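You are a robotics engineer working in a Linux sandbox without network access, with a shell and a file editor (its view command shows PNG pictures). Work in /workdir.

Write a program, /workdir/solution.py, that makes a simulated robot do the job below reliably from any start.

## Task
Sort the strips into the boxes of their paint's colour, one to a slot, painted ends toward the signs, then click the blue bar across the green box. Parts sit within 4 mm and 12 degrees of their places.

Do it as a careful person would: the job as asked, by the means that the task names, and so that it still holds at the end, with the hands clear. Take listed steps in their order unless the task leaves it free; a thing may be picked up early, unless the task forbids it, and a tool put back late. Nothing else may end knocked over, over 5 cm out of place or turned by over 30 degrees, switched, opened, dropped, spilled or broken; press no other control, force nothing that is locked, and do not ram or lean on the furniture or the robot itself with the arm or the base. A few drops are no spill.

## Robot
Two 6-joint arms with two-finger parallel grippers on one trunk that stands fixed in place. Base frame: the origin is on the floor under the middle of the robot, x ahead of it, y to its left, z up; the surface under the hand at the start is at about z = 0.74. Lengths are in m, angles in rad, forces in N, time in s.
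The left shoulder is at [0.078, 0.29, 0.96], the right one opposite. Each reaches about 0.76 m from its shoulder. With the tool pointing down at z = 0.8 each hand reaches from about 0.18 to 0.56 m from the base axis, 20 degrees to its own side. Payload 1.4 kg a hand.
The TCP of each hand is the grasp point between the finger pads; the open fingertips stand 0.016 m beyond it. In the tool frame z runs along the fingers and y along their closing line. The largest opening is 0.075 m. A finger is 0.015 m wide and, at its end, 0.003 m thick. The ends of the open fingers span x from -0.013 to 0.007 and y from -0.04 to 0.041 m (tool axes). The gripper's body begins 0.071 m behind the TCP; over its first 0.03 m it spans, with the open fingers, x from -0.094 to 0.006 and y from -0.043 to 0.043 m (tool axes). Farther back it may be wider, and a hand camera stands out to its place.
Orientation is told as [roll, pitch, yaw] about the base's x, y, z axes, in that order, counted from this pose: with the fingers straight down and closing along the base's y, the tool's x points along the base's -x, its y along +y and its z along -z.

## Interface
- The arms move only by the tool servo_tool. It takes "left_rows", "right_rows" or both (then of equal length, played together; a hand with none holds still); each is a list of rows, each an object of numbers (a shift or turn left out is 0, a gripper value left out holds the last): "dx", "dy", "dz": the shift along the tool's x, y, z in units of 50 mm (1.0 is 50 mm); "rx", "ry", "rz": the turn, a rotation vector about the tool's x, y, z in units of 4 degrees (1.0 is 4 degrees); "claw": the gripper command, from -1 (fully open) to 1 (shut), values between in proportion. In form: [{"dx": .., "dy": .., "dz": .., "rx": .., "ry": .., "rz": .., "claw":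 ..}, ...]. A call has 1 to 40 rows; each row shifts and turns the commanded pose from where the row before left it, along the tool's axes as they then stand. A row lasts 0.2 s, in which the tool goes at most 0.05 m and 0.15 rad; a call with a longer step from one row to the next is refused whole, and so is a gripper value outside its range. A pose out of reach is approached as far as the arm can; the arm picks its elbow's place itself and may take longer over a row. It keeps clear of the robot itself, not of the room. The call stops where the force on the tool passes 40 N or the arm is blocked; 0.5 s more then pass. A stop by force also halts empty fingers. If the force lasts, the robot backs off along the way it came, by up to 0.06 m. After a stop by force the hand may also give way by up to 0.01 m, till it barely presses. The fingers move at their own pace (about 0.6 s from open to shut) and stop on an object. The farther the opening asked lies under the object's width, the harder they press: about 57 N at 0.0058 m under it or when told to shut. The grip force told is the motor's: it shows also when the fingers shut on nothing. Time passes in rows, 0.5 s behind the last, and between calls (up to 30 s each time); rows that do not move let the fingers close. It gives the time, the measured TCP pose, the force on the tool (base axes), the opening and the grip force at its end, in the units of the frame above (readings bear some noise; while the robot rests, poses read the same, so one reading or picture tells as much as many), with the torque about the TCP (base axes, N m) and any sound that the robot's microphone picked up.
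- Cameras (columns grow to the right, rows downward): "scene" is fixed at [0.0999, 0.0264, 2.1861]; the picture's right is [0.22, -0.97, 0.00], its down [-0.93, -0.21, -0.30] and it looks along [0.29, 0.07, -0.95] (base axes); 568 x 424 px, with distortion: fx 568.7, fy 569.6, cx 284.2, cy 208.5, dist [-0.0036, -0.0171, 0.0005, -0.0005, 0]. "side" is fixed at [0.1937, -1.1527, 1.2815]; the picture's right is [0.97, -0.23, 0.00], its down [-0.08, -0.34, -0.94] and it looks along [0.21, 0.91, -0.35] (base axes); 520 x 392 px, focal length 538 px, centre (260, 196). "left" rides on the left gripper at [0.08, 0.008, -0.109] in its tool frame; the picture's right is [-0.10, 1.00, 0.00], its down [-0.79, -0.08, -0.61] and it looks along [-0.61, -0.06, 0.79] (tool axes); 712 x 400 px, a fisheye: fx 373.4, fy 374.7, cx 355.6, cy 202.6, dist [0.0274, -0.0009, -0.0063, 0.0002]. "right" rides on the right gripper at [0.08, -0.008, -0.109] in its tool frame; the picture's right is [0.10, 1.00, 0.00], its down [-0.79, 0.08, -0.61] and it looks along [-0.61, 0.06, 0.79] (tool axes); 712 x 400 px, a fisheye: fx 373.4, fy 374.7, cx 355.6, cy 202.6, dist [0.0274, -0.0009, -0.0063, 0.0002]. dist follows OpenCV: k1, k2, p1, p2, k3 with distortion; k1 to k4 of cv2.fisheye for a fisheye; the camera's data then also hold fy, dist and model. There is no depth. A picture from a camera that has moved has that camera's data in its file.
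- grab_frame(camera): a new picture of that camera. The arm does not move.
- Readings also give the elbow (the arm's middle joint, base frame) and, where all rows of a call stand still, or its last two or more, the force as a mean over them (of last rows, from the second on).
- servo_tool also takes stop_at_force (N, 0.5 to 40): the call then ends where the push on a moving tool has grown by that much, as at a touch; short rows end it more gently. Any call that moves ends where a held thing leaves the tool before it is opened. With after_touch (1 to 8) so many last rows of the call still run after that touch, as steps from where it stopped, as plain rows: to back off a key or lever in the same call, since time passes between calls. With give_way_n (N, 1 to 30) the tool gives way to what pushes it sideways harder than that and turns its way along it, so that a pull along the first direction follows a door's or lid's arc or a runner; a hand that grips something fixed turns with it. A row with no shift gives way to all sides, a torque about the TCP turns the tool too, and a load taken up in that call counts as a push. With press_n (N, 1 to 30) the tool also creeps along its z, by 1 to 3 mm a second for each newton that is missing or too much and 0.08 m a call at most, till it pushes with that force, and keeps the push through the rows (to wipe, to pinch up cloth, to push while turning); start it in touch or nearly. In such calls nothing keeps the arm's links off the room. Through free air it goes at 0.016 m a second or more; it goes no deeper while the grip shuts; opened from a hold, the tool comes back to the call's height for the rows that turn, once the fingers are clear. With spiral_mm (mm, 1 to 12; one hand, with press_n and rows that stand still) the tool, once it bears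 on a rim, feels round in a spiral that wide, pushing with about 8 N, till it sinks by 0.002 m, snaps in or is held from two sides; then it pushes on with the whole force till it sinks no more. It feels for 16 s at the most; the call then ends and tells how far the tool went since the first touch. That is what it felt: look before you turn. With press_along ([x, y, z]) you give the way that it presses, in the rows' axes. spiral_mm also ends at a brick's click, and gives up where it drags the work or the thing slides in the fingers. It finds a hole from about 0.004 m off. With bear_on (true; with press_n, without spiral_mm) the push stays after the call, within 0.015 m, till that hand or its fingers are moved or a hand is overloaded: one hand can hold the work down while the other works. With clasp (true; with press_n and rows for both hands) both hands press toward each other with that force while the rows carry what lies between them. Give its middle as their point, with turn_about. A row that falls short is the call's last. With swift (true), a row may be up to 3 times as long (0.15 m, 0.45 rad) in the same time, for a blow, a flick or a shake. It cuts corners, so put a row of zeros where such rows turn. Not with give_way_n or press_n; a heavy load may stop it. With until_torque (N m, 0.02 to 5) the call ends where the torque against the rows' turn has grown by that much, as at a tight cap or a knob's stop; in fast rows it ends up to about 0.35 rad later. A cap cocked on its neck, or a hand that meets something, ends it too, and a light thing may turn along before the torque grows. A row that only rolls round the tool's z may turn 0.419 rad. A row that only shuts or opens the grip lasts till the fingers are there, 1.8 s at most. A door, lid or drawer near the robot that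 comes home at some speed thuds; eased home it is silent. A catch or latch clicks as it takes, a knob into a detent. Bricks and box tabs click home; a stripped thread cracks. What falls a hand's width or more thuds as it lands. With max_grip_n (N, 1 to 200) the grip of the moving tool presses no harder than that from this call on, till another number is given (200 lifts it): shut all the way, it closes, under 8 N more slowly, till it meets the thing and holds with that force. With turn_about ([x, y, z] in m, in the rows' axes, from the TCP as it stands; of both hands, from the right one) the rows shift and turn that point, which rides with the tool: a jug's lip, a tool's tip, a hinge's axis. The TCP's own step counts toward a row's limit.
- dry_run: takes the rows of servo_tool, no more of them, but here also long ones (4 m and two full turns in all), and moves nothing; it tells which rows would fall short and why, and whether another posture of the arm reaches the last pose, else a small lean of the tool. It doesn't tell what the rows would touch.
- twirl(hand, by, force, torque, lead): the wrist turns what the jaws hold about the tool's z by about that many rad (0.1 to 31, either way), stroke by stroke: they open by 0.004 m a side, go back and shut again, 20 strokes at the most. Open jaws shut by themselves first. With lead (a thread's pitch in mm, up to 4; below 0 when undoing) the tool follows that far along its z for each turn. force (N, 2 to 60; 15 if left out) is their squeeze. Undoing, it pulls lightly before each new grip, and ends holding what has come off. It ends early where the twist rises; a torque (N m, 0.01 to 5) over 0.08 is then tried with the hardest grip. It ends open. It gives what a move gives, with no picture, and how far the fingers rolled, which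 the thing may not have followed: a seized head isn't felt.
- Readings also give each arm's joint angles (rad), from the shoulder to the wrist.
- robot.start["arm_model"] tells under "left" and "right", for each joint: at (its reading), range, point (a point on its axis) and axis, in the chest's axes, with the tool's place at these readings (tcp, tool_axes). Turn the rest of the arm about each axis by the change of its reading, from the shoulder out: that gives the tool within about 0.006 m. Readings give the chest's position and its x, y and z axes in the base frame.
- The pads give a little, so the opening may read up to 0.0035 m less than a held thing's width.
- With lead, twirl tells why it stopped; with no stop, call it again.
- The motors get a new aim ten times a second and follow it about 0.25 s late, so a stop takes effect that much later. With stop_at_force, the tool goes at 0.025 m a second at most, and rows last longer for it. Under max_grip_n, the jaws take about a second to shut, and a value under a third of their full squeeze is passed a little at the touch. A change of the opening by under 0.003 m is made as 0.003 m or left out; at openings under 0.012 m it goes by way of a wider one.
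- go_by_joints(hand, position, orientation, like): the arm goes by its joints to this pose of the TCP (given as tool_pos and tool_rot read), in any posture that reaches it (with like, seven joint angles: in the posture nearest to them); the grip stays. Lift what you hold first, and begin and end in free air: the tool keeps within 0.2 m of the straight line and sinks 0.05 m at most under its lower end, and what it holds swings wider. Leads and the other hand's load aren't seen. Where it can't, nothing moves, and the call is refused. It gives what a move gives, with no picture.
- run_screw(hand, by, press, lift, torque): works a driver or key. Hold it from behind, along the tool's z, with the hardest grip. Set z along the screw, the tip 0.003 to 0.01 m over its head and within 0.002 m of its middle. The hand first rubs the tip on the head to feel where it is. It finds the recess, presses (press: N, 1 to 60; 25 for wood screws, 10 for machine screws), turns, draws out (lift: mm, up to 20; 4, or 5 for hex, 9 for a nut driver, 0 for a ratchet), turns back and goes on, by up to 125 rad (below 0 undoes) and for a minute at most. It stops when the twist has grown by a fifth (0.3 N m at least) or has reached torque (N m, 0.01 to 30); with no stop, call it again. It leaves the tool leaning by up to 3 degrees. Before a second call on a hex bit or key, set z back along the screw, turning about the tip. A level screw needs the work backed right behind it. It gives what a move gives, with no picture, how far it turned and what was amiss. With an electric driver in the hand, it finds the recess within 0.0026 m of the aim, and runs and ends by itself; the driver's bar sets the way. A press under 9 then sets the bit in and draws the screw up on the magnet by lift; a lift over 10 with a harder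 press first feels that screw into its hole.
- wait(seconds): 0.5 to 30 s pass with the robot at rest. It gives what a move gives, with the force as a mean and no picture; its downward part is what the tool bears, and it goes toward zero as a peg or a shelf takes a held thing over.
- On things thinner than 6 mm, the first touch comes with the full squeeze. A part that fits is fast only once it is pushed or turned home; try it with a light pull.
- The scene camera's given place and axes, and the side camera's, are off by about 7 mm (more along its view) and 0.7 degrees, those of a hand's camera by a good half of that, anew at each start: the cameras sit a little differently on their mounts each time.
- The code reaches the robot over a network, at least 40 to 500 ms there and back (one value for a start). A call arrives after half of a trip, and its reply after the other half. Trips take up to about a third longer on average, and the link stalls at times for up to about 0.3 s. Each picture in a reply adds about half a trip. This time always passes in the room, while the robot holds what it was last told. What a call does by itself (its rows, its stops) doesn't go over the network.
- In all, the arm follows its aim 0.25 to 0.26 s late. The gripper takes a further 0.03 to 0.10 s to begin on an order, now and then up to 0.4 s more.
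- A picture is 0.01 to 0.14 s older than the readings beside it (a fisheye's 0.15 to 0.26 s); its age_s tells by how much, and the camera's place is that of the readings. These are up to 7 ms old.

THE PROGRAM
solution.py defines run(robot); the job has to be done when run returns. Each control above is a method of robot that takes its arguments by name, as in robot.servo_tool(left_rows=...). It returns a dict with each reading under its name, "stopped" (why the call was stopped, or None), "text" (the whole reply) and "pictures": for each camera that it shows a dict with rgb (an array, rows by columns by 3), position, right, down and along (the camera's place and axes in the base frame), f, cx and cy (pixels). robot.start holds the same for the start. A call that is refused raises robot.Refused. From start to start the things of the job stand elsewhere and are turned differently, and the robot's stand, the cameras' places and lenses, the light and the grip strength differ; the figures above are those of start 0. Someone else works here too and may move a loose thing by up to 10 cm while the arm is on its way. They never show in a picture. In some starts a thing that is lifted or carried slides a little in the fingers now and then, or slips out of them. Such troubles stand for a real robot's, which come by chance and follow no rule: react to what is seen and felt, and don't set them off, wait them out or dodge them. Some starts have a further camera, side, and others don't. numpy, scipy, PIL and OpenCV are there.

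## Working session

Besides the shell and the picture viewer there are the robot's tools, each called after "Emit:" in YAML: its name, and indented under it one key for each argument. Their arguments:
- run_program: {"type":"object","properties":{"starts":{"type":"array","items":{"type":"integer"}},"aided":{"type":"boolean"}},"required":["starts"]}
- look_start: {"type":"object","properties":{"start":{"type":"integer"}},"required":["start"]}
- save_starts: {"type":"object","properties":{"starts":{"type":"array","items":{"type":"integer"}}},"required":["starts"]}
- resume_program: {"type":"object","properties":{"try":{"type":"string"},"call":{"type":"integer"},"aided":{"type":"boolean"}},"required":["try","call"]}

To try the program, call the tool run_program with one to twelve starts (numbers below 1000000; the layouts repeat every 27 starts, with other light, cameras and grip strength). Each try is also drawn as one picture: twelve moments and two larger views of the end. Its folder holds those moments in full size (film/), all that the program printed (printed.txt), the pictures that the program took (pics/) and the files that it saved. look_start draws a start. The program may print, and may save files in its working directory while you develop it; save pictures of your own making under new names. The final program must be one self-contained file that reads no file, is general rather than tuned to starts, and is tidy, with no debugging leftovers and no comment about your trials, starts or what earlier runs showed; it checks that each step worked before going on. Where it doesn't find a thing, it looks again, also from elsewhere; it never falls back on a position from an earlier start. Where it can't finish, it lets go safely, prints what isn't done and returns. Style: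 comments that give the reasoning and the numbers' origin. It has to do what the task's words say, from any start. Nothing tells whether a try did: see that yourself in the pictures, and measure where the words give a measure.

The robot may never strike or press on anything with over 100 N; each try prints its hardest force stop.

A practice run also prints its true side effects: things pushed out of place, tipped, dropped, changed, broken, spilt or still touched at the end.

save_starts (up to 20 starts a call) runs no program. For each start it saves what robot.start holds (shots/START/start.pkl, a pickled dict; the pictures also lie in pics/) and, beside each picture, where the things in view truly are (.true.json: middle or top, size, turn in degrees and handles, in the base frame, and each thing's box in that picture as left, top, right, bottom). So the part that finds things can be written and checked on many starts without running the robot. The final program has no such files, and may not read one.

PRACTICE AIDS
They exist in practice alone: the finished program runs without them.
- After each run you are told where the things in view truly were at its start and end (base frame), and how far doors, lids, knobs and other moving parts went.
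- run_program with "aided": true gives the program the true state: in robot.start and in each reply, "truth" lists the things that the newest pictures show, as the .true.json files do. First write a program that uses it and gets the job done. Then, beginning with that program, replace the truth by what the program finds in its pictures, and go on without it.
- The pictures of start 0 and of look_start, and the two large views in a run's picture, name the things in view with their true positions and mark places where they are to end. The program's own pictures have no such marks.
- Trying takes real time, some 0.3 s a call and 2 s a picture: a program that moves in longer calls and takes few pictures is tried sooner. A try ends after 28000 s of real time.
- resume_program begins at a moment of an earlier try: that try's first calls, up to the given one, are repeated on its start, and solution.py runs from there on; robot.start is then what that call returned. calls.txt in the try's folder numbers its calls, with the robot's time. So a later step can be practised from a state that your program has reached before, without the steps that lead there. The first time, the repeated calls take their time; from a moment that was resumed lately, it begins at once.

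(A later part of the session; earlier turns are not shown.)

```bash
cd /workdir; cat src/a_geo.py src/b_vision.py
```

```text
"""Sort the strips into the boxes of their colour, then click the blue bar across the green box.

1. Find the boxes and both racks, and read each strip's colour and which way it faces.
2. Move the strips one by one.  One that faces the wrong way, or whose slot the other arm reaches
   better, is stood on the table and taken anew.
3. Bring the bar within reach, lay it into the green box's notches and press it until it snaps.

The arms' readings are off by millimetres and degrees, and a slot leaves 2 mm of play.  So every
fine move is steered by the hand's own camera: the edges of a known shape (fingers, rack, boxes,
strip, bar) are fitted to the picture, which gives that thing's pose relative to the fingers.  The
share of its edges that are found there tells whether the fit is right.

Poses are 4 x 4 matrices in metres.  Shapes are given in millimetres, as measured in hand-camera
pictures.  In a thing's frame z is up, and x runs along the bar or the strips (toward the signs).
"""
from contextlib import suppress
from copy import copy
from itertools import product

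import cv2
import numpy as np
from scipy.ndimage import gaussian_filter1d
from scipy.optimize import least_squares
from scipy.spatial.transform import Rotation

MM = 0.001
DEG = np.pi / 180
TABLE = 0.74  # from the robot's description


class Trouble(Exception):
    """A step did not work out."""


# ---------------------------------------------------------------------------------- geometry

def pose(rotation=np.eye(3), position=(0, 0, 0)):
    result = np.eye(4)
    result[:3, :3], result[:3, 3] = rotation, position
    return result


def shift(x=0.0, y=0.0, z=0.0):
    return pose(position=(x, y, z))


def turn(roll=0.0, pitch=0.0, yaw=0.0):
    return pose(Rotation.from_euler("xyz", [roll, pitch, yaw]).as_matrix())


NO_TURN, HALF_TURN = turn(), turn(yaw=np.pi)
BASE = pose()


def raised(frame, height):
    return shift(z=height) @ frame


def inverse(frame):
    return pose(frame[:3, :3].T, -frame[:3, :3].T @ frame[:3, 3])


def carry(frame, points):
    """Points given in a frame, told in the frame that it is given in."""
    return np.asarray(points) @ frame[:3, :3].T + frame[:3, 3]


def from_step(step):
    """A pose from six numbers: a shift and a rotation vector."""
    return pose(Rotation.from_rotvec(step[3:]).as_matrix(), step[:3])


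def to_step(frame):
    return np.r_[frame[:3, 3], Rotation.from_matrix(frame[:3, :3]).as_rotvec()]


def levelled(frame, height):
    """A level pose at this height, with the frame's place and heading on the floor plan."""
    return shift(*frame[:2, 3], height) @ turn(yaw=np.arctan2(frame[1, 0], frame[0, 0]))


def between(start, end, length, angle):
    """Poses on the straight way from start (left out) to end, in steps of at most this size."""
    step = to_step(inverse(start) @ end)
    count = int(max(np.linalg.norm(step[:3]) / length, np.linalg.norm(step[3:]) / angle)) + 1
    return [start @ from_step(step * (i + 1) / count) for i in range(count)]


# ---------------------------------------------------------------------------------- kinematics

DOWN = pose(np.diag([-1.0, 1.0, -1.0]))  # the tool with its fingers straight down
# Link lengths and joint ranges are those of robot.start["arm_model"].  The joints are counted here
# as: swing, shoulder, elbow (0 is straight), wrist pitch, wrist side and wrist roll.
SHOULDER = np.array([0.06, 0.30, 0.96])  # on the left arm's upright axis
SHOULDER_OUT, UPPER_ARM, FOREARM, WRIST = 0.020, 0.264, 0.2523, 0.0737
WRIST_TO_TCP = np.array([0.0434, 0.0, 0.1665])
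# The ranges are cut by 0.04 rad, and the elbow stays bent by 0.2 rad, which costs 3 mm of reach.
LOWEST = np.array([-2.5, -1.49, 0.20, -1.25, -1.49, -2.02])
HIGHEST = np.array([2.5, 2.02, 2.77, 1.73, 1.49, 2.02])


def joints_for(tool, side, least_bend=0.0):
    """The joint angles for a tool pose, or a stack of poses, and the reach to spare.

    side is 1 for the left arm and -1 for the right one.
    """
    rows = np.moveaxis(tool[..., :3, :], -2, 0)
    wrist = [row @ [*-WRIST_TO_TCP, 1] - at for row, at in zip(rows, SHOULDER * [1, side, 1])]
    swing = np.arctan2(wrist[1], wrist[0])
    # The parts of the tool's three axes that point outward, across and up.
    x, y, upward = (np.moveaxis(row, -1, 0) for row in rows)
    outward, across = x * np.cos(swing) + y * np.sin(swing), y * np.cos(swing) - x * np.sin(swing)
    pitch = np.arctan2(-outward[2], -upward[2])
    # Upper arm and forearm make a triangle in the upright plane.
    out = np.hypot(wrist[0], wrist[1]) + WRIST * np.sin(pitch) - SHOULDER_OUT
    up = wrist[2] + WRIST * np.cos(pitch)
    span = np.hypot(out, up)
    elbow = np.arccos(np.clip((span ** 2 - UPPER_ARM ** 2 - FOREARM ** 2)
                              / (2 * UPPER_ARM * FOREARM), -1, np.cos(least_bend)))
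    shoulder = np.arctan2(out, up) - np.arctan2(FOREARM * np.sin(elbow),
                                                UPPER_ARM + FOREARM * np.cos(elbow))
    behind = upward[2] * outward - outward[2] * upward
    angles = [swing, shoulder, elbow, np.pi + pitch - shoulder - elbow,
              np.arcsin(np.clip(across[2], -1, 1)), np.arctan2(behind[1], behind[0])]
    return np.stack(angles, -1), UPPER_ARM + FOREARM - span


def tool_for(angles, side):
    """The tool's pose at these joint angles."""
    swing, shoulder, elbow, wrist, lean, roll = angles
    pitch = shoulder + elbow + wrist - np.pi
    links = np.array([UPPER_ARM, FOREARM, -WRIST])
    slopes = [shoulder, shoulder + elbow, pitch]
    return (shift(*SHOULDER * [1, side, 1]) @ turn(yaw=swing)
            @ shift(SHOULDER_OUT + links @ np.sin(slopes), 0, links @ np.cos(slopes))
            @ turn(lean, pitch) @ turn(yaw=roll) @ DOWN @ shift(*WRIST_TO_TCP))


def tilted(tilt):
    """The tool with its fingers leaning ahead by this angle."""
    return turn(pitch=-tilt) @ DOWN


# ---------------------------------------------------------------------------------- pictures

# Hue (degrees) and saturation of each material, with room for the cameras' differences.
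HUES = {"yellow": (38, 68, 0.55, 1), "green": (95, 165, 0.30, 1), "red": (-20, 9, 0.55, 1),
        "brown": (2, 32, 0.22, 0.65), "blue": (214, 240, 0.2, 1)}


class View:
    """A picture, its lens and the camera's pose."""

    def __init__(self, picture, camera=None):
        self.rgb = picture["rgb"]
        self.image = cv2.GaussianBlur(self.rgb.astype(np.float32), (0, 0), 0.5)  # against grain
        self.focal = np.array([picture["f"], picture.get("fy", picture["f"])])
        self.centre = np.array([picture["cx"], picture["cy"]])
        self.dist = np.array(picture.get("dist", [0.0] * 5))
        self.fisheye = picture.get("model") == "fisheye"
        if camera is None:
            axes = np.array([picture["right"], picture["down"], picture["along"]]).T
            camera = pose(Rotation.from_matrix(axes).as_matrix(), picture["position"])
        self.camera = camera
        self.blind = np.zeros(self.rgb.shape[:2], bool)  # where the hand itself is in the way
        self.screens = []  # the poses and blocks of other things that may be in the way

    def project(self, points):
        """Pixels of points in the camera's frame, by OpenCV's lens models."""
        flat, depth, k = points[..., :2], points[..., 2:], self.dist
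        if self.fisheye:
            radius = np.linalg.norm(flat, axis=-1, keepdims=True) + 1e-12
            angle = np.arctan2(radius, depth)
            flat = flat / radius * angle * np.polyval([*k[::-1], 1], angle ** 2)
        else:
            flat = flat / np.maximum(depth, 1e-3)
            # Capped, or the polynomial would fold points far outside back into the picture.
            square = np.minimum((flat ** 2).sum(-1, keepdims=True), 1.5)
            flat = flat * np.polyval([k[4], k[1], k[0], 1], square)
        return flat * self.focal + self.centre

    def pixels(self, frame, points):
        return self.project(carry(inverse(self.camera) @ frame, points))

    def shows(self, frame, points):
        """Which of the points lie in the picture and not behind the hand or a screen."""
        pixels = np.round(self.pixels(frame, points)).astype(int)
        limit = np.array(self.blind.shape[::-1]) - 4
        inside = ((pixels > 3) & (pixels < limit)).all(-1)
        ahead = carry(inverse(self.camera) @ frame, points)[..., 2] > 0.02
        pixels = np.clip(pixels, 0, limit)
        shown = inside & ahead & ~self.blind[pixels[..., 1], pixels[..., 0]]
        for screen, blocks in self.screens:
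            shown &= ~self.hides(screen, blocks, carry(inverse(screen) @ frame, points))
        return shown

    def hides(self, frame, blocks, points):
        """Which points lie behind the blocks (pairs of corners).  Both are given in this frame."""
        points = points[..., None, :]
        sight = (inverse(frame) @ self.camera)[:3, 3] - points + 1e-9
        low, high = (blocks[:, 0] - points) / sight, (blocks[:, 1] - points) / sight
        enter, leave = np.minimum(low, high).max(-1), np.maximum(low, high).min(-1)
        return ((enter < leave) & (leave > 0) & (enter < 1)).any(-1)

    def balanced(self):
        """The image without the colour cast that its greys show."""
        top = self.image.max(2)
        grey = (top - self.image.min(2) < 0.25 * top) & (top > 30) & (top < 200)
        cast = np.median(self.image[grey], 0) if grey.any() else np.ones(3)
        return (self.image * cast.mean() / cast).astype(np.float32)

    def colours(self):
        """Masks of the job's colours, and of thin things that are lighter than their ground."""
        hue, rich, light = cv2.split(cv2.cvtColor(self.balanced() / 255, cv2.COLOR_RGB2HSV))
        hue = (hue + 60) % 360 - 60
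        masks = {name: (hue > h0) & (hue < h1) & (rich > r0) & (rich <= r1) & (light > 0.07)
                 for name, (h0, h1, r0, r1) in HUES.items()}
        masks["light"] = self.image.max(2) > 1.2 * cv2.medianBlur(self.rgb.max(2), 21) + 6
        return {name: mask.astype(np.float32) for name, mask in masks.items()}

    def only_blue(self):
        """This view with all else blacked out, so that the bar's shadow makes no edge."""
        image, view = self.balanced(), copy(self)
        blueness = (image[..., 2] - image[..., :2].max(2)) / (image[..., 2] + 20)
        view.image = image * np.clip((blueness - 0.07) / 0.13, 0, 1)[..., None]
        return view

    def without_blue(self):
        """This view, blind to what the bar covers."""
        view = copy(self)
        view.blind = self.blind | (cv2.dilate(self.only_blue().image.max(2), np.ones((5, 5))) > 10)
        return view


def sample(image, pixels):
    """The image's values at a two-dimensional array of pixels."""
    pixels = pixels.astype(np.float32)
    return cv2.remap(image, pixels[..., 0], pixels[..., 1], cv2.INTER_LINEAR,
                     borderMode=cv2.BORDER_REPLICATE)  # or the border would show as an edge


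def spot(view, patches, height, yaws, area):
    """Find a level pattern of coloured patches: its pose, good to a centimetre, and its score.

    The picture is laid onto the floor plan of the area (x from, x to, y from, y to) in 3 mm cells.
    A patch is (colour, half length, y from, y to); the 20 mm around it count against it.
    """
    cell = 3
    x, y = np.mgrid[area[0]:area[1]:cell * MM, area[2]:area[3]:cell * MM]
    ground = np.stack([x, y, np.full_like(x, TABLE + height * MM)], -1)
    pixels, shown = view.pixels(BASE, ground), view.shows(BASE, ground)
    colours = view.colours()
    maps = [sample(colours[patch[0]], pixels) * shown for patch in patches]
    size = max(np.hypot(length, max(-y0, y1)) for _, length, y0, y1 in patches) // cell + 10
    u, v = np.mgrid[-size:size + 1, -size:size + 1] * cell
    best = (None, -np.inf)
    for yaw in yaws:
        along, aside = u * np.cos(yaw) + v * np.sin(yaw), v * np.cos(yaw) - u * np.sin(yaw)
        score = 0
        for ground_map, (_, length, y0, y1) in zip(maps, patches):
            outside = np.maximum.reduce([abs(along) - length, y0 - aside, aside - y1]) / cell
            patch, around = np.clip(0.5 - outside, 0, 1), np.clip(7 - outside, 0, 1)
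            kernel = (2 * patch - around) / patch.sum() / len(patches)
            score = score + cv2.filter2D(ground_map, -1, kernel, borderType=cv2.BORDER_CONSTANT)
        peak = np.unravel_index(np.argmax(score), score.shape)
        if score[peak] > best[1]:
            best = (shift(x[peak], y[peak], TABLE) @ turn(yaw=yaw), score[peak])
    return best


# ---------------------------------------------------------------------------------- edge fitting

class Shape:
    """Sample points along a thing's straight edges, and the blocks that can hide them."""

    def __init__(self):
        # A row holds a point, the edge's direction, the side that is lighter, and a weight.
        self.rows = np.zeros((0, 10))
        self.blocks = np.zeros((0, 2, 3))

    def edge(self, start, end, lighter=(0, 0, 0), weight=1.0, spacing=4.0):
        """Its points keep 0.8 mm off the corners, where two edges blur into each other."""
        start, way = np.array(start, float), np.subtract(end, start)
        length = np.linalg.norm(way)
        count = max(1, round(length / spacing))
        parts = 0.5 + ((np.arange(count) + 0.5) / count - 0.5) * max(0.5, 1 - 1.6 / length)
        rest = np.tile([*way / length, *lighter, weight], (count, 1))
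        self.rows = np.r_[self.rows, np.c_[(start + parts[:, None] * way) * MM, rest]]

    def face(self, x0, x1, y0, y1, z, sides="xXyY", lighter=1, **style):
        """Edges of a level face, which is lit from above; lighter=-1 if it is a hole in one.

        sides names those that count: x for the one at x0, X for the one at x1, and so on.
        """
        for side, start, end, inward in (("x", (x0, y0, z), (x0, y1, z), (lighter, 0, 0)),
                                         ("X", (x1, y0, z), (x1, y1, z), (-lighter, 0, 0)),
                                         ("y", (x0, y0, z), (x1, y0, z), (0, lighter, 0)),
                                         ("Y", (x0, y1, z), (x1, y1, z), (0, -lighter, 0))):
            if side in sides:
                self.edge(start, end, inward, **style)

    def block(self, x0, x1, y0, y1, z0, z1):
        """It is shrunk a little, so that it doesn't hide its own edges."""
        corners = np.array([[x0, y0, z0], [x1, y1, z1]]) + [[0.3], [-0.3]]
        self.blocks = np.r_[self.blocks, corners[None] * MM]

    def seen(self, view, frame):
        """The rows that the view can show with the thing at this pose."""
        rows = self.rows[view.shows(frame, self.rows[:, :3])]
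        return rows[~view.hides(frame, self.blocks, rows[:, :3])]


class Crossings:
    """The picture's edge strength on short lines across each visible sample point of a shape.

    The lines go reach pixels to either side, in steps of half a pixel.
    """

    def __init__(self, view, shape, frame, reach):
        rows = shape.seen(view, frame)
        if len(rows) < 8:  # too little in view: a weightless stand-in keeps the sums defined
            rows = shape.rows[:8] * np.r_[np.ones(9), 0]
        self.view, self.points, self.weight = view, rows[:, :3], rows[:, 9]
        self.pixels = view.pixels(frame, self.points)
        along = view.pixels(frame, self.points + 1e-4 * rows[:, 3:6]) - self.pixels
        along /= np.linalg.norm(along, axis=1, keepdims=True) + 1e-12
        self.normal = along[:, ::-1] * [-1, 1]
        lighter = np.sign(self.across(frame, self.points + 1e-4 * rows[:, 6:9]))
        steps = np.arange(-reach - 1, reach + 1.01, 0.5)
        line = self.pixels[:, None] + steps[:, None] * self.normal[:, None]
        colour = sum(sample(view.image, line + k * along[:, None]) for k in (-1.2, 0, 1.2)) / 3
        light, white = colour.max(2), colour.min(2)
        slope = np.linalg.norm(colour[:, 4:] - colour[:, :-4], axis=2) / 2
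        # Bare metal counts as lighter than paint if it is clearly whiter.
        wrong_way = (((light[:, 4:] - light[:, :-4]) * lighter[:, None] < 0)
                     & ((white[:, 4:] - white[:, :-4]) * lighter[:, None] < 12))
        self.steps = steps[2:-2]
        # Taken relative to the brightness there, so that edges in shade count as much.
        self.slope = np.where(wrong_way, 0.25, 1) * slope / (light.mean(1, keepdims=True) + 30)
        middle = self.slope[:, 1:-1]
        is_peak = (middle >= self.slope[:, :-2]) & (middle > self.slope[:, 2:])
        self.peaks = np.pad(middle * is_peak, ((0, 0), (1, 1)))

    def across(self, frame, points):
        """How far along their lines these points show, in pixels."""
        return ((self.view.pixels(frame, points) - self.pixels) * self.normal).sum(1)

    def gains(self, frame):
        """How far each point moves across its edge for a small step of the thing."""
        now = self.across(frame, self.points)
        gain = np.stack([(self.across(frame, self.points + 1e-5 * axis) - now) / 1e-5
                         for axis in np.eye(3)], 1)
        return np.c_[gain, np.cross(self.points, gain)]

    def nearest(self):
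        """For each point the offset of the best edge near it, and how much to trust that."""
        nearness = np.exp(-(self.steps / self.steps[-1]) ** 2)
        k = np.argmax(np.sqrt(self.peaks) * nearness, 1).clip(1, len(self.steps) - 2)
        i = np.arange(len(k))
        # The top of the parabola through three steps.
        before, at, after = (self.slope[i, k + j] for j in (-1, 0, 1))
        fraction = np.clip((before - after) / np.minimum(before - 2 * at + after, -1e-9), -1, 1)
        return self.steps[k] + fraction / 4, self.weight * clearness(self.peaks[i, k])

    def share(self, within=1.0):
        """The share of the points that have an edge within so many pixels."""
        offset, trust = self.nearest()
        return trust[abs(offset) < within].sum() / (self.weight.sum() + 1e-9)


def clearness(slope):
    """0 for the slope that grain gives, 1 for a plain edge."""
    return np.clip((slope - 0.015) / 0.05, 0, 1)


FIXED = 0.01  # the doubt, in mm or degrees, for what a fit is not to change


def spread(position, angle):
    """Six doubts from one or three in mm and one or three in degrees."""
    return np.r_[np.ones(3) * position * MM, np.ones(3) * angle * DEG]


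def fit(view, shape, guess, doubt):
    """The thing's pose near a guess, and the share of its edges that are found there.

    doubt holds how far the guess may be off, along and about the thing's axes.  Many poses within
    it climb toward the picture's edges, ever less blurred; the best one is then refined.
    """
    reach = 30
    cut = Crossings(view, shape, guess, reach)
    gains, stiffness = cut.gains(guess), np.diag(1 / doubt ** 2)
    pull = gains @ np.linalg.inv(gains.T * cut.weight @ gains + stiffness)
    steps = np.random.default_rng(0).normal(size=(150, 6)) * doubt
    steps[0] = 0

    def at(table):
        columns = np.round(2 * (steps @ gains.T + reach)).astype(int).clip(0, 4 * reach)
        return table[np.arange(len(gains)), columns] * cut.weight

    for blur in (3, 2, 1.2):
        smeared = gaussian_filter1d(clearness(cut.peaks), 2 * blur, axis=1, mode="constant")
        merit = np.log(5 * blur * smeared + 0.25)  # 0.25 bounds the cost of an edge not found
        uphill = np.gradient(merit, 0.5, axis=1) * blur ** 2
        for _ in range(8):
            steps = steps + 2 * at(uphill) @ pull
    best = np.argmax(at(merit).sum(1) - ((steps / doubt) ** 2).sum(1) / 2)
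    return refine(view, shape, guess @ from_step(steps[best]), guess, doubt)


def refine(view, shape, frame, guess, doubt, reaches=(5, 3, 2, 2)):
    """As fit, from a pose that is a few pixels off: least squares that discount stray edges."""
    stiffness = np.diag(0.3 / doubt ** 2)  # an edge is good to about half a pixel
    for reach in reaches:
        cut = Crossings(view, shape, frame, reach)
        offset, trust = cut.nearest()
        for _ in range(3):
            miss, gains = cut.across(frame, cut.points) - offset, cut.gains(frame)
            weighted = gains.T * trust / (1 + (4 * miss / reach) ** 2)
            strain = stiffness @ to_step(inverse(guess) @ frame)
            frame = frame @ from_step(-np.linalg.solve(weighted @ gains + stiffness,
                                                       weighted @ miss + strain))
    return frame, Crossings(view, shape, frame, 2).share()


def best_of(results):
    return max(results, key=lambda result: result[1])


def best_in_row(view, shape, result, slots=(-1, 1)):
    """Combs repeat with every slot, so a fit has to beat its neighbours."""
    return best_of([result] + [fit(view, shape, result[0] @ shift(y=count * PITCH * MM),
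                                   spread(3, 1)) for count in slots])


def search(view, shape, guess, enough):
    """As fit, for a guess that is centimetres and degrees off.  Ends at a share that is enough."""
    image = cv2.GaussianBlur(view.image, (0, 0), 1.4)
    dx, dy = cv2.Sobel(image, -1, 1, 0) / 8, cv2.Sobel(image, -1, 0, 1) / 8
    edges = np.stack([np.linalg.norm(dx * np.cos(a) + dy * np.sin(a), axis=2)
                      for a in np.arange(8) * np.pi / 8]) / (image.max(2) + 30)
    edges = np.minimum(edges, 0.06)  # all plain edges count alike
    edges -= 0.7 * edges.mean(0)  # clutter has edges in every direction
    best = (guess, 0)
    for x, y in product((0, -24, 24), (0, -24, 24)):
        found = best_of(sweep(view, shape, guess @ shift(x * MM, y * MM), edges, twist)
                        for twist in (-0.08, -0.04, 0, 0.04, 0.08))
        best = best_of([best, best_in_row(view, shape, found, (-2, -1, 1, 2))])
        if best[1] > enough:
            break
    return best


def sweep(view, shape, guess, edges, twist):
    """Turn the shape about the camera, and fit it where it meets the most edges.

    60 pixels each way are 9 degrees, half as much again as a hand's reading may be off.  edges
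    holds the picture's edge strength for eight directions.
    """
    cut = Crossings(view, shape, guess, 1)
    points, normal = carry(inverse(view.camera) @ guess, cut.points[::3]), cut.normal[::3]
    way = np.round(np.arctan2(normal[:, 1], normal[:, 0]) * 8 / np.pi).astype(int) % 8
    swings = np.mgrid[-60:61:3, -60:61:3].reshape(2, -1).T / view.focal[0]
    turns = Rotation.from_rotvec(np.c_[swings, np.full(len(swings), twist)]).as_matrix()
    pixels = view.project(points @ turns.transpose(0, 2, 1)).round().astype(int)
    pixels = pixels.clip(0, np.array(view.blind.shape[::-1]) - 1)
    best = np.argmax(edges[way, pixels[..., 1], pixels[..., 0]] @ cut.weight[::3])
    turned = view.camera @ pose(turns[best]) @ inverse(view.camera) @ guess
    return fit(view, shape, turned, spread(7, 1.5))
```

```bash
cd /workdir; cat src/c_shapes.py src/d_arm.py
```

```text
# ---------------------------------------------------------------------------------- the hand

# Corners of the finger at +y, counted from its inner face: the tip's edge, the inner face's back
# and front edges, the outer outline, and points that close its shadow in the picture.
FINGER = np.array([[5.6, 0, 16.5], [6.0, 2.1, 16.6], [-6.1, -0.4, 12.7], [-42.6, 1.6, -29.6],
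                   [7.0, -0.3, 9.0], [7.8, 3.4, -57.9], [7.2, 3.0, 13.2], [7.4, 7.5, -12.7],
                   [7.6, 25.0, -55.0], [7.8, 24.8, -64.1], [7, 25, -90], [7, 0, -90],
                   [-50, 0, -60], [-2, 0, 17]])
TIP = FINGER[0] * MM  # the lowest corner of a finger that leans ahead
# Balls (x, y, z, radius) that enclose that finger, and the gripper's rail, the wrist and the
# camera.  Measured in side-camera pictures.
FINGER_BALLS = np.array([(4, 0, 13, 3), (3, 0.5, 2, 5), (2, 1.5, -10, 6), (1, 3.5, -20, 7),
                         (0, 7, -31, 8), (0, 12, -42, 8), (0, 16, -55, 9), (-20, 3.5, -20, 7),
                         (-18, 9, -36, 8), (-35, 9, -35, 8), (-22, 16, -55, 9), (-45, 16, -55, 9),
                         (-65, 17, -62, 10), (-85, 17, -62, 10)]) * MM
PALM_BALLS = np.array([(x, y, -78, 9) for x in (0, -22, -44, -65, -86) for y in (-35, 35)]
                      + [(-43, 0, -120, 30), (45, 0, -118, 12), (88, 0, -120, 22)]) * MM


def hand_balls(tool, opening=35 * MM):
    """The centres and radii of the hand's balls, for a tool pose or a stack of them."""
    finger = FINGER_BALLS + [0, opening / 2, 0, 0]
    balls = np.r_[finger, finger * [1, -1, 1, 1], PALM_BALLS]
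    centres = balls[:, :3] @ np.swapaxes(tool[..., :3, :3], -1, -2) + tool[..., None, :3, 3]
    return centres, balls[:, 3]


def finger_corners(opening):
    return [(FINGER + [0, opening / MM / 2, 0]) * [1, side, 1] for side in (1, -1)]


def finger_shape(opening):
    """The tips weigh most: it is they that have to be placed."""
    shape = Shape()
    for corner in finger_corners(opening):
        for start, end, weight, spacing in ((0, 1, 3, 0.5), (2, 3, 1, 2), (4, 5, 0.3, 2),
                                            (6, 7, 1, 1), (7, 8, 1, 1), (8, 9, 0.5, 1)):
            shape.edge(corner[start], corner[end], weight=weight, spacing=spacing)
    return shape


def finger_shadow(view, tool, opening):
    """The pixels that the fingers and the gripper's rail cover, with 3 to spare."""
    mask = np.zeros(view.blind.shape, np.uint8)
    for corners in finger_corners(opening):
        pixels = view.pixels(tool, corners * MM).round().astype(np.int32)
        for part in ([0, 1, 2, 3, 4, 5, 6, 7, 13], [3, 5, 7, 8, 9, 10, 11, 12]):
            cv2.fillConvexPoly(mask, cv2.convexHull(pixels[part]), 1)
    mask[int(view.pixels(tool, [7 * MM, 0, -60 * MM])[1]):] = 1
    return cv2.dilate(mask, np.ones((7, 7))) > 0


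def hold(back, depth, tilt, roll=0.0):
    """The tool in a long thing's frame: the fingertips are so far before and below its middle."""
    return turn(roll) @ shift(-back, 0, -depth) @ tilted(tilt) @ shift(*-TIP)


def withdrawn(thing, grip, by):
    """The tool drawn back from its grip, across the thing and along the fingers' faces."""
    way = np.cross([1, 0, 0], grip[:3, 1])
    return thing @ shift(*by * way * np.sign(way[2])) @ grip


# ---------------------------------------------------------------------------------- the things

HALF_STRIP, STRIP_MIDDLE, STRIP_SIDE = 86, 6, 1.1  # half its length, height and thickness
BORDER = 41  # the paint begins this far from a strip's middle
PITCH, COMB = 22, 56  # from slot to slot, and from the middle to each of the two combs
COMBS = np.array([[-COMB, 0, 0], [COMB, 0, 0]]) * MM
RACK_SLOTS = (3.5 - np.arange(8)) * PITCH
RACK_SEAT = 26  # height of a strip's middle in a rack
BOXES = {"yellow": (163, 4), "green": (0, 8), "red": (-163, 4)}  # y of the middle, slots
BOX_SLOTS = {colour: y + ((count - 1) / 2 - np.arange(count)) * PITCH
             for colour, (y, count) in BOXES.items()}
BOX_FOOT = 5.5  # the boxes' frame lies this far above the table, in their mounting plate
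BOX_SEAT, RIM, NOTCH, SIGN = 21, 35, 27.3, 60  # heights in that frame
HALF_BAR, BAR_SIDE, BEAM = 102.2, 11, 8  # half the length, width and height of the bar's beam
BAR_MIDDLE, BAR_SEAT = 16, 36.3  # height of the beam's middle on its legs, and in the notches
BAR_ENDS = np.array([[-HALF_BAR, 0, 0], [HALF_BAR, 0, 0]]) * MM

# How the things look from above, for spot.
BOX_PATCHES = [(colour, 90, y - count * PITCH / 2 - 10, y + count * PITCH / 2 + 10)
               for colour, (y, count) in BOXES.items()]
RACK_PATCHES = [("brown", 80, -90, 90)]
STRIP_PATCHES = [("light", HALF_STRIP, -3, 3)]
BAR_PATCHES = [("blue", 102, -14, 14)]  # its top and one side
ANY_YAW = np.arange(0, 180, 2) * DEG

# What the hand has to keep clear of, as blocks between two corners.  The signs count as thick, or
# they would slip through between the balls that stand for the hand.
BOX_BULK = np.array([[(-104, -221, -99), (104, 221, 2)], [(-91, -218, -99), (91, 218, RIM)]]
                    + [[(70, y - 43, -99), (93, y + 43, SIGN)] for y, _ in BOXES.values()]) * MM
RACK_BULK = np.array([[(-95, -93, -99), (60, 93, 9)], [(-87, -92, -99), (87, 92, 32)]]) * MM
BOARD_BULK = np.array([[(0, -212, -99), (300, 212, 80)], [(45, -212, -99), (300, 212, 262)]]) * MM
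BODY_BULK = np.array([[(-200, -500, 0), (175, 500, 860)]]) * MM  # as dry_run tells it


def clearance(frame, bulk, points):
    """How far each point lies outside a thing's blocks."""
    points = carry(inverse(frame), points)[..., None, :]
    outside = np.maximum(bulk[:, 0] - points, points - bulk[:, 1])
    return (np.linalg.norm(outside.clip(0), axis=-1) + outside.max(-1).clip(None, 0)).min(-1)


def add_combs(shape, slots, y0, y1, foot, top, mouth):
    """Two combs, 8 mm thick.  mouth is half a slot's width at the top."""
    for x in (-COMB, COMB):
        shape.block(x - 4, x + 4, y0, y1, 0, top - 4)
        shape.edge((x - 4, y0, foot), (x - 4, y1, foot), (-1, 0, 0), weight=0.4)
        for start, end in zip(np.r_[slots + mouth, y0], np.r_[y1, slots - mouth]):
            shape.face(x - 4, x + 4, start, end, top, "xX")
            shape.face(x - 4, x + 4, start, end, top, "yY", spacing=3)


def add_strip(shape, y, z):
    """A strip on edge.  Only its top shows well: the sides mirror what is around them."""
    outline = (-HALF_STRIP, HALF_STRIP, y - STRIP_SIDE, y + STRIP_SIDE)
    shape.face(*outline, z + STRIP_MIDDLE, "yY")
    shape.block(*outline, z - STRIP_MIDDLE, z + STRIP_MIDDLE)


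def strip_shape(ends=False):
    """One strip; if asked, with its ends and the border of its paint, which lies toward +x."""
    shape = Shape()
    add_strip(shape, 0, 0)
    if ends:
        side, top = STRIP_SIDE, STRIP_MIDDLE
        shape.face(-HALF_STRIP, HALF_STRIP, -side, side, top, "xX", weight=3, spacing=0.5)
        shape.edge((BORDER, -side, top), (BORDER, side, top), weight=3, spacing=0.5)
    return shape


def rack_shape(filled):
    """A rack with strips in these slots."""
    shape = Shape()
    shape.face(-94.7, 60, -92.2, 92.2, 8.6, "xyY", lighter=0)
    add_combs(shape, RACK_SLOTS, -91, 91, 8.6, 29.3, 3.45)
    for y in filled:
        add_strip(shape, y, RACK_SEAT)
    return shape


def boxes_shape(filled=()):
    """The three boxes on their plate, with strips in these slots.  Faint edges weigh less."""
    shape = Shape()
    inner, outer, plate, floor, half_sign = 88, 90.4, 2, 4.4, 42.25
    for colour, (y, count) in BOXES.items():
        near, far = count * PITCH / 2 + 7, count * PITCH / 2 + 10.2
        shape.face(-outer, outer, y - far, y + far, RIM, "xX")
        shape.face(-inner, inner, y - near, y + near, RIM, "xX", lighter=-1)
        walls = [(-inner, inner, RIM)]
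        if colour == "green":
            walls = [(-inner, -12, RIM), (-10.5, 10.5, NOTCH), (12, inner, RIM)]
        for x0, x1, top in walls:
            for y0, y1 in ((y - far, y - near), (y + near, y + far)):
                shape.face(x0, x1, y0, y1, top, "yY")
                shape.block(x0, x1, y0, y1, 0, top)
        for x0, x1, top in ((-outer, -inner, RIM), (inner, outer, RIM), (-outer, outer, floor)):
            shape.block(x0, x1, y - far, y + far, 0, top)
        shape.face(-outer, outer, y - far, y + far, plate, lighter=0, weight=0.5)
        shape.face(-inner, inner, y - near, y + near, floor, weight=0.3)
        add_combs(shape, BOX_SLOTS[colour], y - near, y + near, floor, 24, 3.15)
        sign = [(outer, y + side * half_sign, z)
                for side, z in ((1, RIM), (1, SIGN), (-1, SIGN), (-1, RIM))]
        for start, end in zip(sign, sign[1:]):
            shape.edge(start, end, weight=0.3)
        shape.block(outer, outer + 2, y - half_sign, y + half_sign, RIM, SIGN)
    shape.face(-104, 104, -220.8, 220.8, plate, weight=0.5)
    for y in filled:
        add_strip(shape, y, BOX_SEAT)
    return shape


def board_shape():
    """The instruction board's white face, which leans back from its foot by 30 degrees."""
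    shape = Shape()
    corners = [(0, -211.3, 0), (0, 211.3, 0), (149, 211.3, 262), (149, -211.3, 262)]
    for start, end in zip(corners, corners[1:] + corners[:1]):
        shape.edge(start, end, np.mean(corners, 0) - start, spacing=8)
    return shape


def bar_shape():
    """The ends weigh most: they alone tell where it lies lengthwise."""
    shape = Shape()
    for z, sides, weight, spacing in ((BEAM, "xX", 1, 1.5), (BEAM, "yY", 0.3, 4),
                                      (-BEAM, "yY", 0.15, 4), (-BAR_MIDDLE, "xX", 0.5, 2)):
        shape.face(-HALF_BAR, HALF_BAR, -BAR_SIDE, BAR_SIDE, z, sides, 0, weight=weight,
                   spacing=spacing)
    shape.block(-HALF_BAR, HALF_BAR, -BAR_SIDE, BAR_SIDE, -BEAM, BEAM)
    for x in (-HALF_BAR, HALF_BAR):  # its legs
        shape.block(*sorted((x, x * 0.97)), -BAR_SIDE, BAR_SIDE, -BAR_MIDDLE, BEAM)
        for y in (-BAR_SIDE, BAR_SIDE):
            shape.edge((x, y, -BAR_MIDDLE), (x, y, BEAM), weight=0.5, spacing=3)
    return shape


def see_bar(view, guess, doubt):
    """As fit, first with all but the bar blacked out.  That blurs its outline by a pixel, which
    is 5 mm in range, so the picture itself has the last word."""
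    bar, blue_share = fit(view.only_blue(), bar_shape(), guess, doubt)
    bar, share = refine(view, bar_shape(), bar, guess, doubt, (3, 2, 2))
    return bar, min(blue_share, share)


def paint_seen(view, rack):
    """For each slot, colour and end (far, near): how many points of that paint show."""
    colours = view.colours()
    points = np.array([[(end * x, y, RACK_SEAT + STRIP_MIDDLE)
                        for x in range(BORDER + 7, HALF_STRIP - 4, 3)]
                       for y in RACK_SLOTS for end in (1, -1)]) * MM
    pixels, shown = view.pixels(rack, points), view.shows(rack, points)
    return np.stack([(sample(colours[colour], pixels) * shown).sum(1).reshape(-1, 2)
                     for colour in BOXES], 1)


def paint_named(votes):
    """A slot's colour, and whether its painted end points ahead."""
    colour, end = np.unravel_index(np.argmax(votes), votes.shape)
    return list(BOXES)[colour], end == 0


def lengthwise(view, strip, within=60):
    """Slide a lone strip's pose along its line to where its top shows bare metal and paint.

    Returns that pose and the turn (none or half) that points its x toward the paint.  The top is
    the lightest point across the line.  Its saturation is 0.1 where bare and 0.35 where painted.
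    """
    x, y = np.mgrid[-HALF_STRIP - within:HALF_STRIP + within, -8:8.1:0.5]
    points = np.dstack([x, y, np.full_like(x, STRIP_MIDDLE)]) * MM
    colour = sample(view.balanced(), view.pixels(strip, points))
    light = colour.max(2)
    top = colour[np.arange(len(x)), np.argmax(light * (abs(y) <= 1.5), 1)]
    paint = np.ptp(top, axis=1) > 0.2 * top.max(1) + 8
    bare = (top.max(1) > 1.4 * np.median(light, 1) + 10) & ~paint
    shown = view.shows(strip, points.mean(1))
    painted = np.arange(-HALF_STRIP, HALF_STRIP) >= BORDER
    scores = np.array([np.correlate((2 * bare - 1) * shown, ~part)
                       + np.correlate((2 * paint - 1) * shown, part)
                       for part in (painted, painted[::-1])])
    slides = np.arange(-within, within + 1)
    way, k = np.unravel_index(np.argmax(scores - abs(slides) / 50), scores.shape)
    # Points that agree less those that don't: a strip gives over 0.8 of all that show.
    if scores[way, k] <= 0.65 * shown[k:k + len(painted)].sum():
        raise Trouble("a strip does not stand where it was")
    return strip @ shift(slides[k] * MM), (NO_TURN, HALF_TURN)[way]


def near_end(view, strip, within=4.5):
    """How far along the strip its bare end shows from where it should; 0 if it doesn't show.

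    The end face mirrors its surroundings.  If they are dark or coloured, the whiteness rises at
    its upper edge; else it rises at the lower one, which counts less, for a rim may hide it.
    Where no end is, grain and reflections give rises of about 0.1 a millimetre.
    """
    offsets, rise = np.arange(-within, within, 0.1), 0
    for z, weight in ((STRIP_MIDDLE, 1), (-STRIP_MIDDLE, 0.6)):
        points = np.stack(np.broadcast_arrays(offsets - HALF_STRIP, [[-0.4], [0], [0.4]], z), -1)
        white = sample(view.image, view.pixels(strip, points * MM)).mean(0).min(1)
        rise += 10 * weight * gaussian_filter1d(np.log(white + 30), 3, order=1).clip(0)
    return offsets[np.argmax(rise)] * MM if rise.max() > 0.18 else 0.0


# ---------------------------------------------------------------------------------- the arms

# In rad, to either side: how far a link trails its motor's reading (the gears' play), and how far
# the aim has to lead before the link follows (that play and the friction's dead band).  Measured
# by moving each joint to and fro, and comparing aim, reading and the hand camera's picture.
PLAY = np.array([2.4, 1.4, 0.9, 1.1, 1.3, 0.7]) / 1000
LEAD = PLAY + np.array([1.2, 4.5, 4.0, 8.0, 8.5, 8.5]) / 1000
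STIFFNESS = np.array([400, 400, 280, 14, 14, 14])  # N m per rad, from readings under load
ROW_UNITS = np.repeat([0.05, 4 * DEG], 3)  # of servo_tool, which takes 40 rows of 0.2 s at most
STRETCHED = 0.75  # the elbow's bend 35 mm short of full stretch
WIDE_OPEN = 75 * MM
CLEAR = TABLE + 78 * MM  # 12 mm above the signs
ELBOW_ROOM = 110 * MM  # the camera meets the upper arm at 75 mm from the shoulder's upright axis


class Arm:
    """One arm and its camera.  Poses given to it and by it are true ones, not readings."""

    def __init__(self, robot, name):
        self.robot, self.name = robot, name
        self.side = 1 if name == "left" else -1
        self.offsets = np.zeros(6)  # true joint angles less the read ones
        self.droop = np.zeros(6)  # how far the joints rest short of their aim, friction apart
        self.lead = np.zeros(6)  # how far the aim now leads for the friction's sake
        self.angles = np.zeros(6)  # the read ones, with the play taken out
        self.snaps = 0  # how many it has heard
        self.read(robot.start)
        self.aim = self.reading
        self.mount = inverse(self.reading) @ View(robot.start["pictures"][name]).camera
        self.held = None  # the pose of what it holds, in the tool's frame
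        self.farthest = np.inf  # the x beyond which that might meet the instruction board

    def listen(self, reply):
        self.snaps += "snap" in str(reply.get("heard"))
        return reply

    def read(self, reply):
        self.reading = (shift(*reply[self.name + "_tool_pos"])
                        @ turn(*reply[self.name + "_tool_rot"]) @ DOWN)
        motors = joints_for(self.reading, self.side)[0]
        self.angles = np.clip(self.angles, motors - PLAY, motors + PLAY)
        self.opening = reply[self.name + "_opening"]
        self.force = np.array(reply[self.name + "_force"])

    @property
    def tool(self):
        return tool_for(self.angles + self.offsets, self.side)

    def angles_for(self, tool):
        """The readings that give this pose.  One out of reach gets the arm at full stretch."""
        return joints_for(tool, self.side, LOWEST[2] + self.offsets[2] + 0.01)[0] - self.offsets

    def from_shoulder(self, frame):
        """The place of a pose, or a stack of them, on the floor plan, counted from the shoulder."""
        return frame[..., :2, 3] - SHOULDER[:2] * [1, self.side]

    def facing(self, frame):
        """A level pose at this one's place, with its x pointing away from the shoulder."""
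        x, y = self.from_shoulder(frame)
        return shift(*frame[:3, 3]) @ turn(yaw=np.arctan2(y, x))

    def ease(self, tool):
        """How far the pose lies within the joints' ranges, in rad.

        1 mm counts as 0.01 rad: of reach beyond a reserve of 8 mm, or of the camera's room.
        """
        angles, spare = joints_for(tool, self.side)
        angles = angles - self.offsets
        camera_out = np.linalg.norm(self.from_shoulder(tool @ self.mount), axis=-1)
        spare = np.minimum(spare - 8 * MM, camera_out - ELBOW_ROOM + 20 * MM)
        return np.minimum(10 * spare, np.minimum(angles - LOWEST, HIGHEST - angles).min(-1))

    def lowest(self, tool):
        """The height of the lowest point of the hand and of what it holds.  The bar's bulk stands
        for a strip's as well."""
        centres, radii = hand_balls(tool)
        low = (centres[:, 2] - radii).min()
        if self.held is None:
            return low
        return min(low, carry(tool @ self.held, BAR_ENDS)[:, 2].min() - BAR_MIDDLE * MM)

    def miss(self, goal, points, frame=BASE):
        """How far points of the tool lie from where they would at goal, along the frame's axes."""
        return (carry(self.tool, points) - carry(goal, points)) @ frame[:3, :3]

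    # ------------------------------------------------------------------------------ seeing

    def look(self):
        picture = self.listen(self.robot.grab_frame(camera=self.name))["pictures"][self.name]
        view = View(picture, self.tool @ self.mount)
        view.blind = finger_shadow(view, self.tool, self.opening)
        return view

    def find_mount(self, view):
        """The camera sits 4 mm and 0.4 degrees askew on the hand: the open fingers in its picture
        tell how.  Mends the view too, and says whether they were found."""
        view.blind[:] = False
        fingers, share = fit(view, finger_shape(self.opening), self.tool, spread(4, 0.4))
        if share < 0.7:
            return False
        self.mount = inverse(fingers) @ view.camera
        view.camera = self.tool @ self.mount
        view.blind = finger_shadow(view, self.tool, self.opening)
        return True

    # ------------------------------------------------------------------------------ moving

    def play(self, aims, opening=None):
        """Send a run of joint aims, and check that the robot went through with them."""
        rows = []
        for angles in aims:
            # Kept within the ranges, so that the robot's aim stays the one reckoned here.
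            aim = tool_for(np.clip(angles, LOWEST, HIGHEST), self.side)
            for goal in between(self.aim, aim, 0.048, 0.14):  # just under a row's limits
                step = to_step(inverse(self.aim) @ goal) / ROW_UNITS
                rows.append(dict(zip(("dx", "dy", "dz", "rx", "ry", "rz"), step.tolist())))
                self.aim = goal
        if opening is not None:
            rows[0]["claw"] = float(1 - 2 * opening / WIDE_OPEN)
        for first in range(0, len(rows), 40):
            reply = self.robot.servo_tool(**{self.name + "_rows": rows[first:first + 40]})
            self.read(self.listen(reply))
            stopped = reply["stopped"] or "out of reach" in reply["text"]
            if stopped:
                self.aim, self.lead, self.droop = self.reading, np.zeros(6), np.zeros(6)
            # Shut on a strip the fingers read 1 mm, on nothing 0.
            if self.held is not None and self.opening < 0.5 * MM:
                self.held = None
                raise Trouble(f"the {self.name} hand has lost what it held")
            if stopped:
                raise Trouble(f"the {self.name} arm was stopped")

    def follow(self, path, opening=None, rest=2, free=True, bearing=0):
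        """Go through these poses, one a row, and rest for so many rows.

        The aim leads by the friction.  What a hand in free air still lacks then is droop; a third
        of it is learnt each time, since stick and slip blur any single reading.
        """
        aims, angles = [], self.angles
        for tool in path:
            wanted = np.clip(self.angles_for(tool), LOWEST, HIGHEST)
            self.lead = np.clip(self.lead + 4 * (wanted - angles), -LEAD, LEAD)
            angles = wanted
            aims.append(angles + self.lead + self.droop + bearing)
        self.play(aims + aims[-1:] * rest, opening)
        if free and rest:
            self.droop = np.clip(self.droop + 0.35 * (angles - self.angles), -0.03, 0.03)

    def move(self, *tools, speed=0.2, before=(), **options):
        """Go through the poses before, then straight to each tool pose at this speed in m/s."""
        path = [self.tool, *before]
        for goal in tools:
            # The arm follows 0.25 s late: a row's pause lets it reach each corner.
            path += between(path[-1], goal, speed / 5, min(0.12, 0.8 * speed)) + [goal]
        self.follow(path[1:-1], **options)

    def cleared(self, tool):
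        """The pose moved clear of the upper arm, the instruction board and the signs."""
        out = self.from_shoulder(tool @ self.mount)
        out *= max(0, ELBOW_ROOM / np.linalg.norm(out) - 1)
        if self.held is not None:
            out[0] -= max(0, carry(tool @ self.held, BAR_ENDS)[:, 0].max() - self.farthest)
        return shift(*out, max(0, CLEAR - self.lowest(tool))) @ tool

    def travel(self, goal, **options):
        """A long way.  It is made joint by joint, so that the wrist turns the way round that its
        range allows.  That tilts and swings the hand, so each pose on the way is cleared."""
        start, end = self.cleared(self.tool), self.cleared(goal)
        first, last = self.angles_for(start), self.angles_for(end)
        count = int(max(*abs(last - first) / 0.1, np.linalg.norm((end - start)[:3, 3]) / 0.035)) + 1
        way = [self.cleared(tool_for(angles + self.offsets, self.side))
               for angles in np.linspace(first, last, count + 1)]
        self.move(goal, before=between(self.tool, start, 0.03, 0.1) + way + way[-1:], **options)

    def approach(self, goal):
        """A short, straight way.  Near full stretch the joints turn far for it, and one move would
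        end 8 mm aside; in steps of 4 mm the droop is learnt before the end."""
        if self.angles_for(goal)[2] < STRETCHED:
            for tool in between(self.tool, goal, 4 * MM, 0.1)[:-1]:
                self.move(tool, rest=1)
        self.move(goal, speed=0.05)

    def settle(self, goal, points, within, frame=BASE, tries=6):
        """Move until the points are this near their goals.  Stick and slip take a few tries."""
        for _ in range(tries):
            if (abs(self.miss(goal, points, frame)) <= within).all():
                break
            self.move(goal, speed=0.04, rest=1)

    def lift(self):
        """Draw what it holds gently out of its seat."""
        self.move(raised(self.tool, 15 * MM), speed=0.05, rest=0)

    def rise(self, speed=0.2):
        """Go straight up, clear of the signs."""
        if self.lowest(self.tool) < CLEAR - 5 * MM:
            self.move(raised(self.tool, CLEAR - self.lowest(self.tool)), speed=speed, rest=0)

    def press(self, force, depth=14 * MM, way=(0, 0, -1), step=1.5 * MM):
        """Push the aim on until the hand is borne with this force, or a snap sounds.  Says whether
        one of them came.  The arm yields 1 mm to about 3 N, so a step adds only a few newtons."""
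        start, snaps = self.tool, self.snaps
        for gone in np.arange(step, depth, step):
            self.follow([shift(*np.multiply(way, gone)) @ start], rest=1, free=False)
            if self.force[2] > force or self.snaps > snaps:
                return True
        return False

    def bearing(self, force):
        """How far the joints' aims must lead for the fingertip to bear down with this force.
        Aiming lower instead would bend the soft wrist, and tilt the hand."""
        heights = [carry(tool_for(self.angles + change, self.side), TIP)[2]
                   for change in np.r_[np.zeros((1, 6)), 1e-4 * np.eye(6)]]
        return force * (heights[0] - np.array(heights[1:])) / 1e-4 / STIFFNESS

    def relax(self):
        """Stop pushing: aim at where the arm is."""
        self.lead = np.zeros(6)
        self.play([self.angles + self.droop] * 2)

    def grip(self, opening, rest=2):
        """Hold still while the fingers move, which takes 0.6 s for their whole way."""
        rows = 4 if abs(opening - self.opening) > 20 * MM else rest
        self.play([joints_for(self.aim, self.side)[0]] * rows, opening)
```

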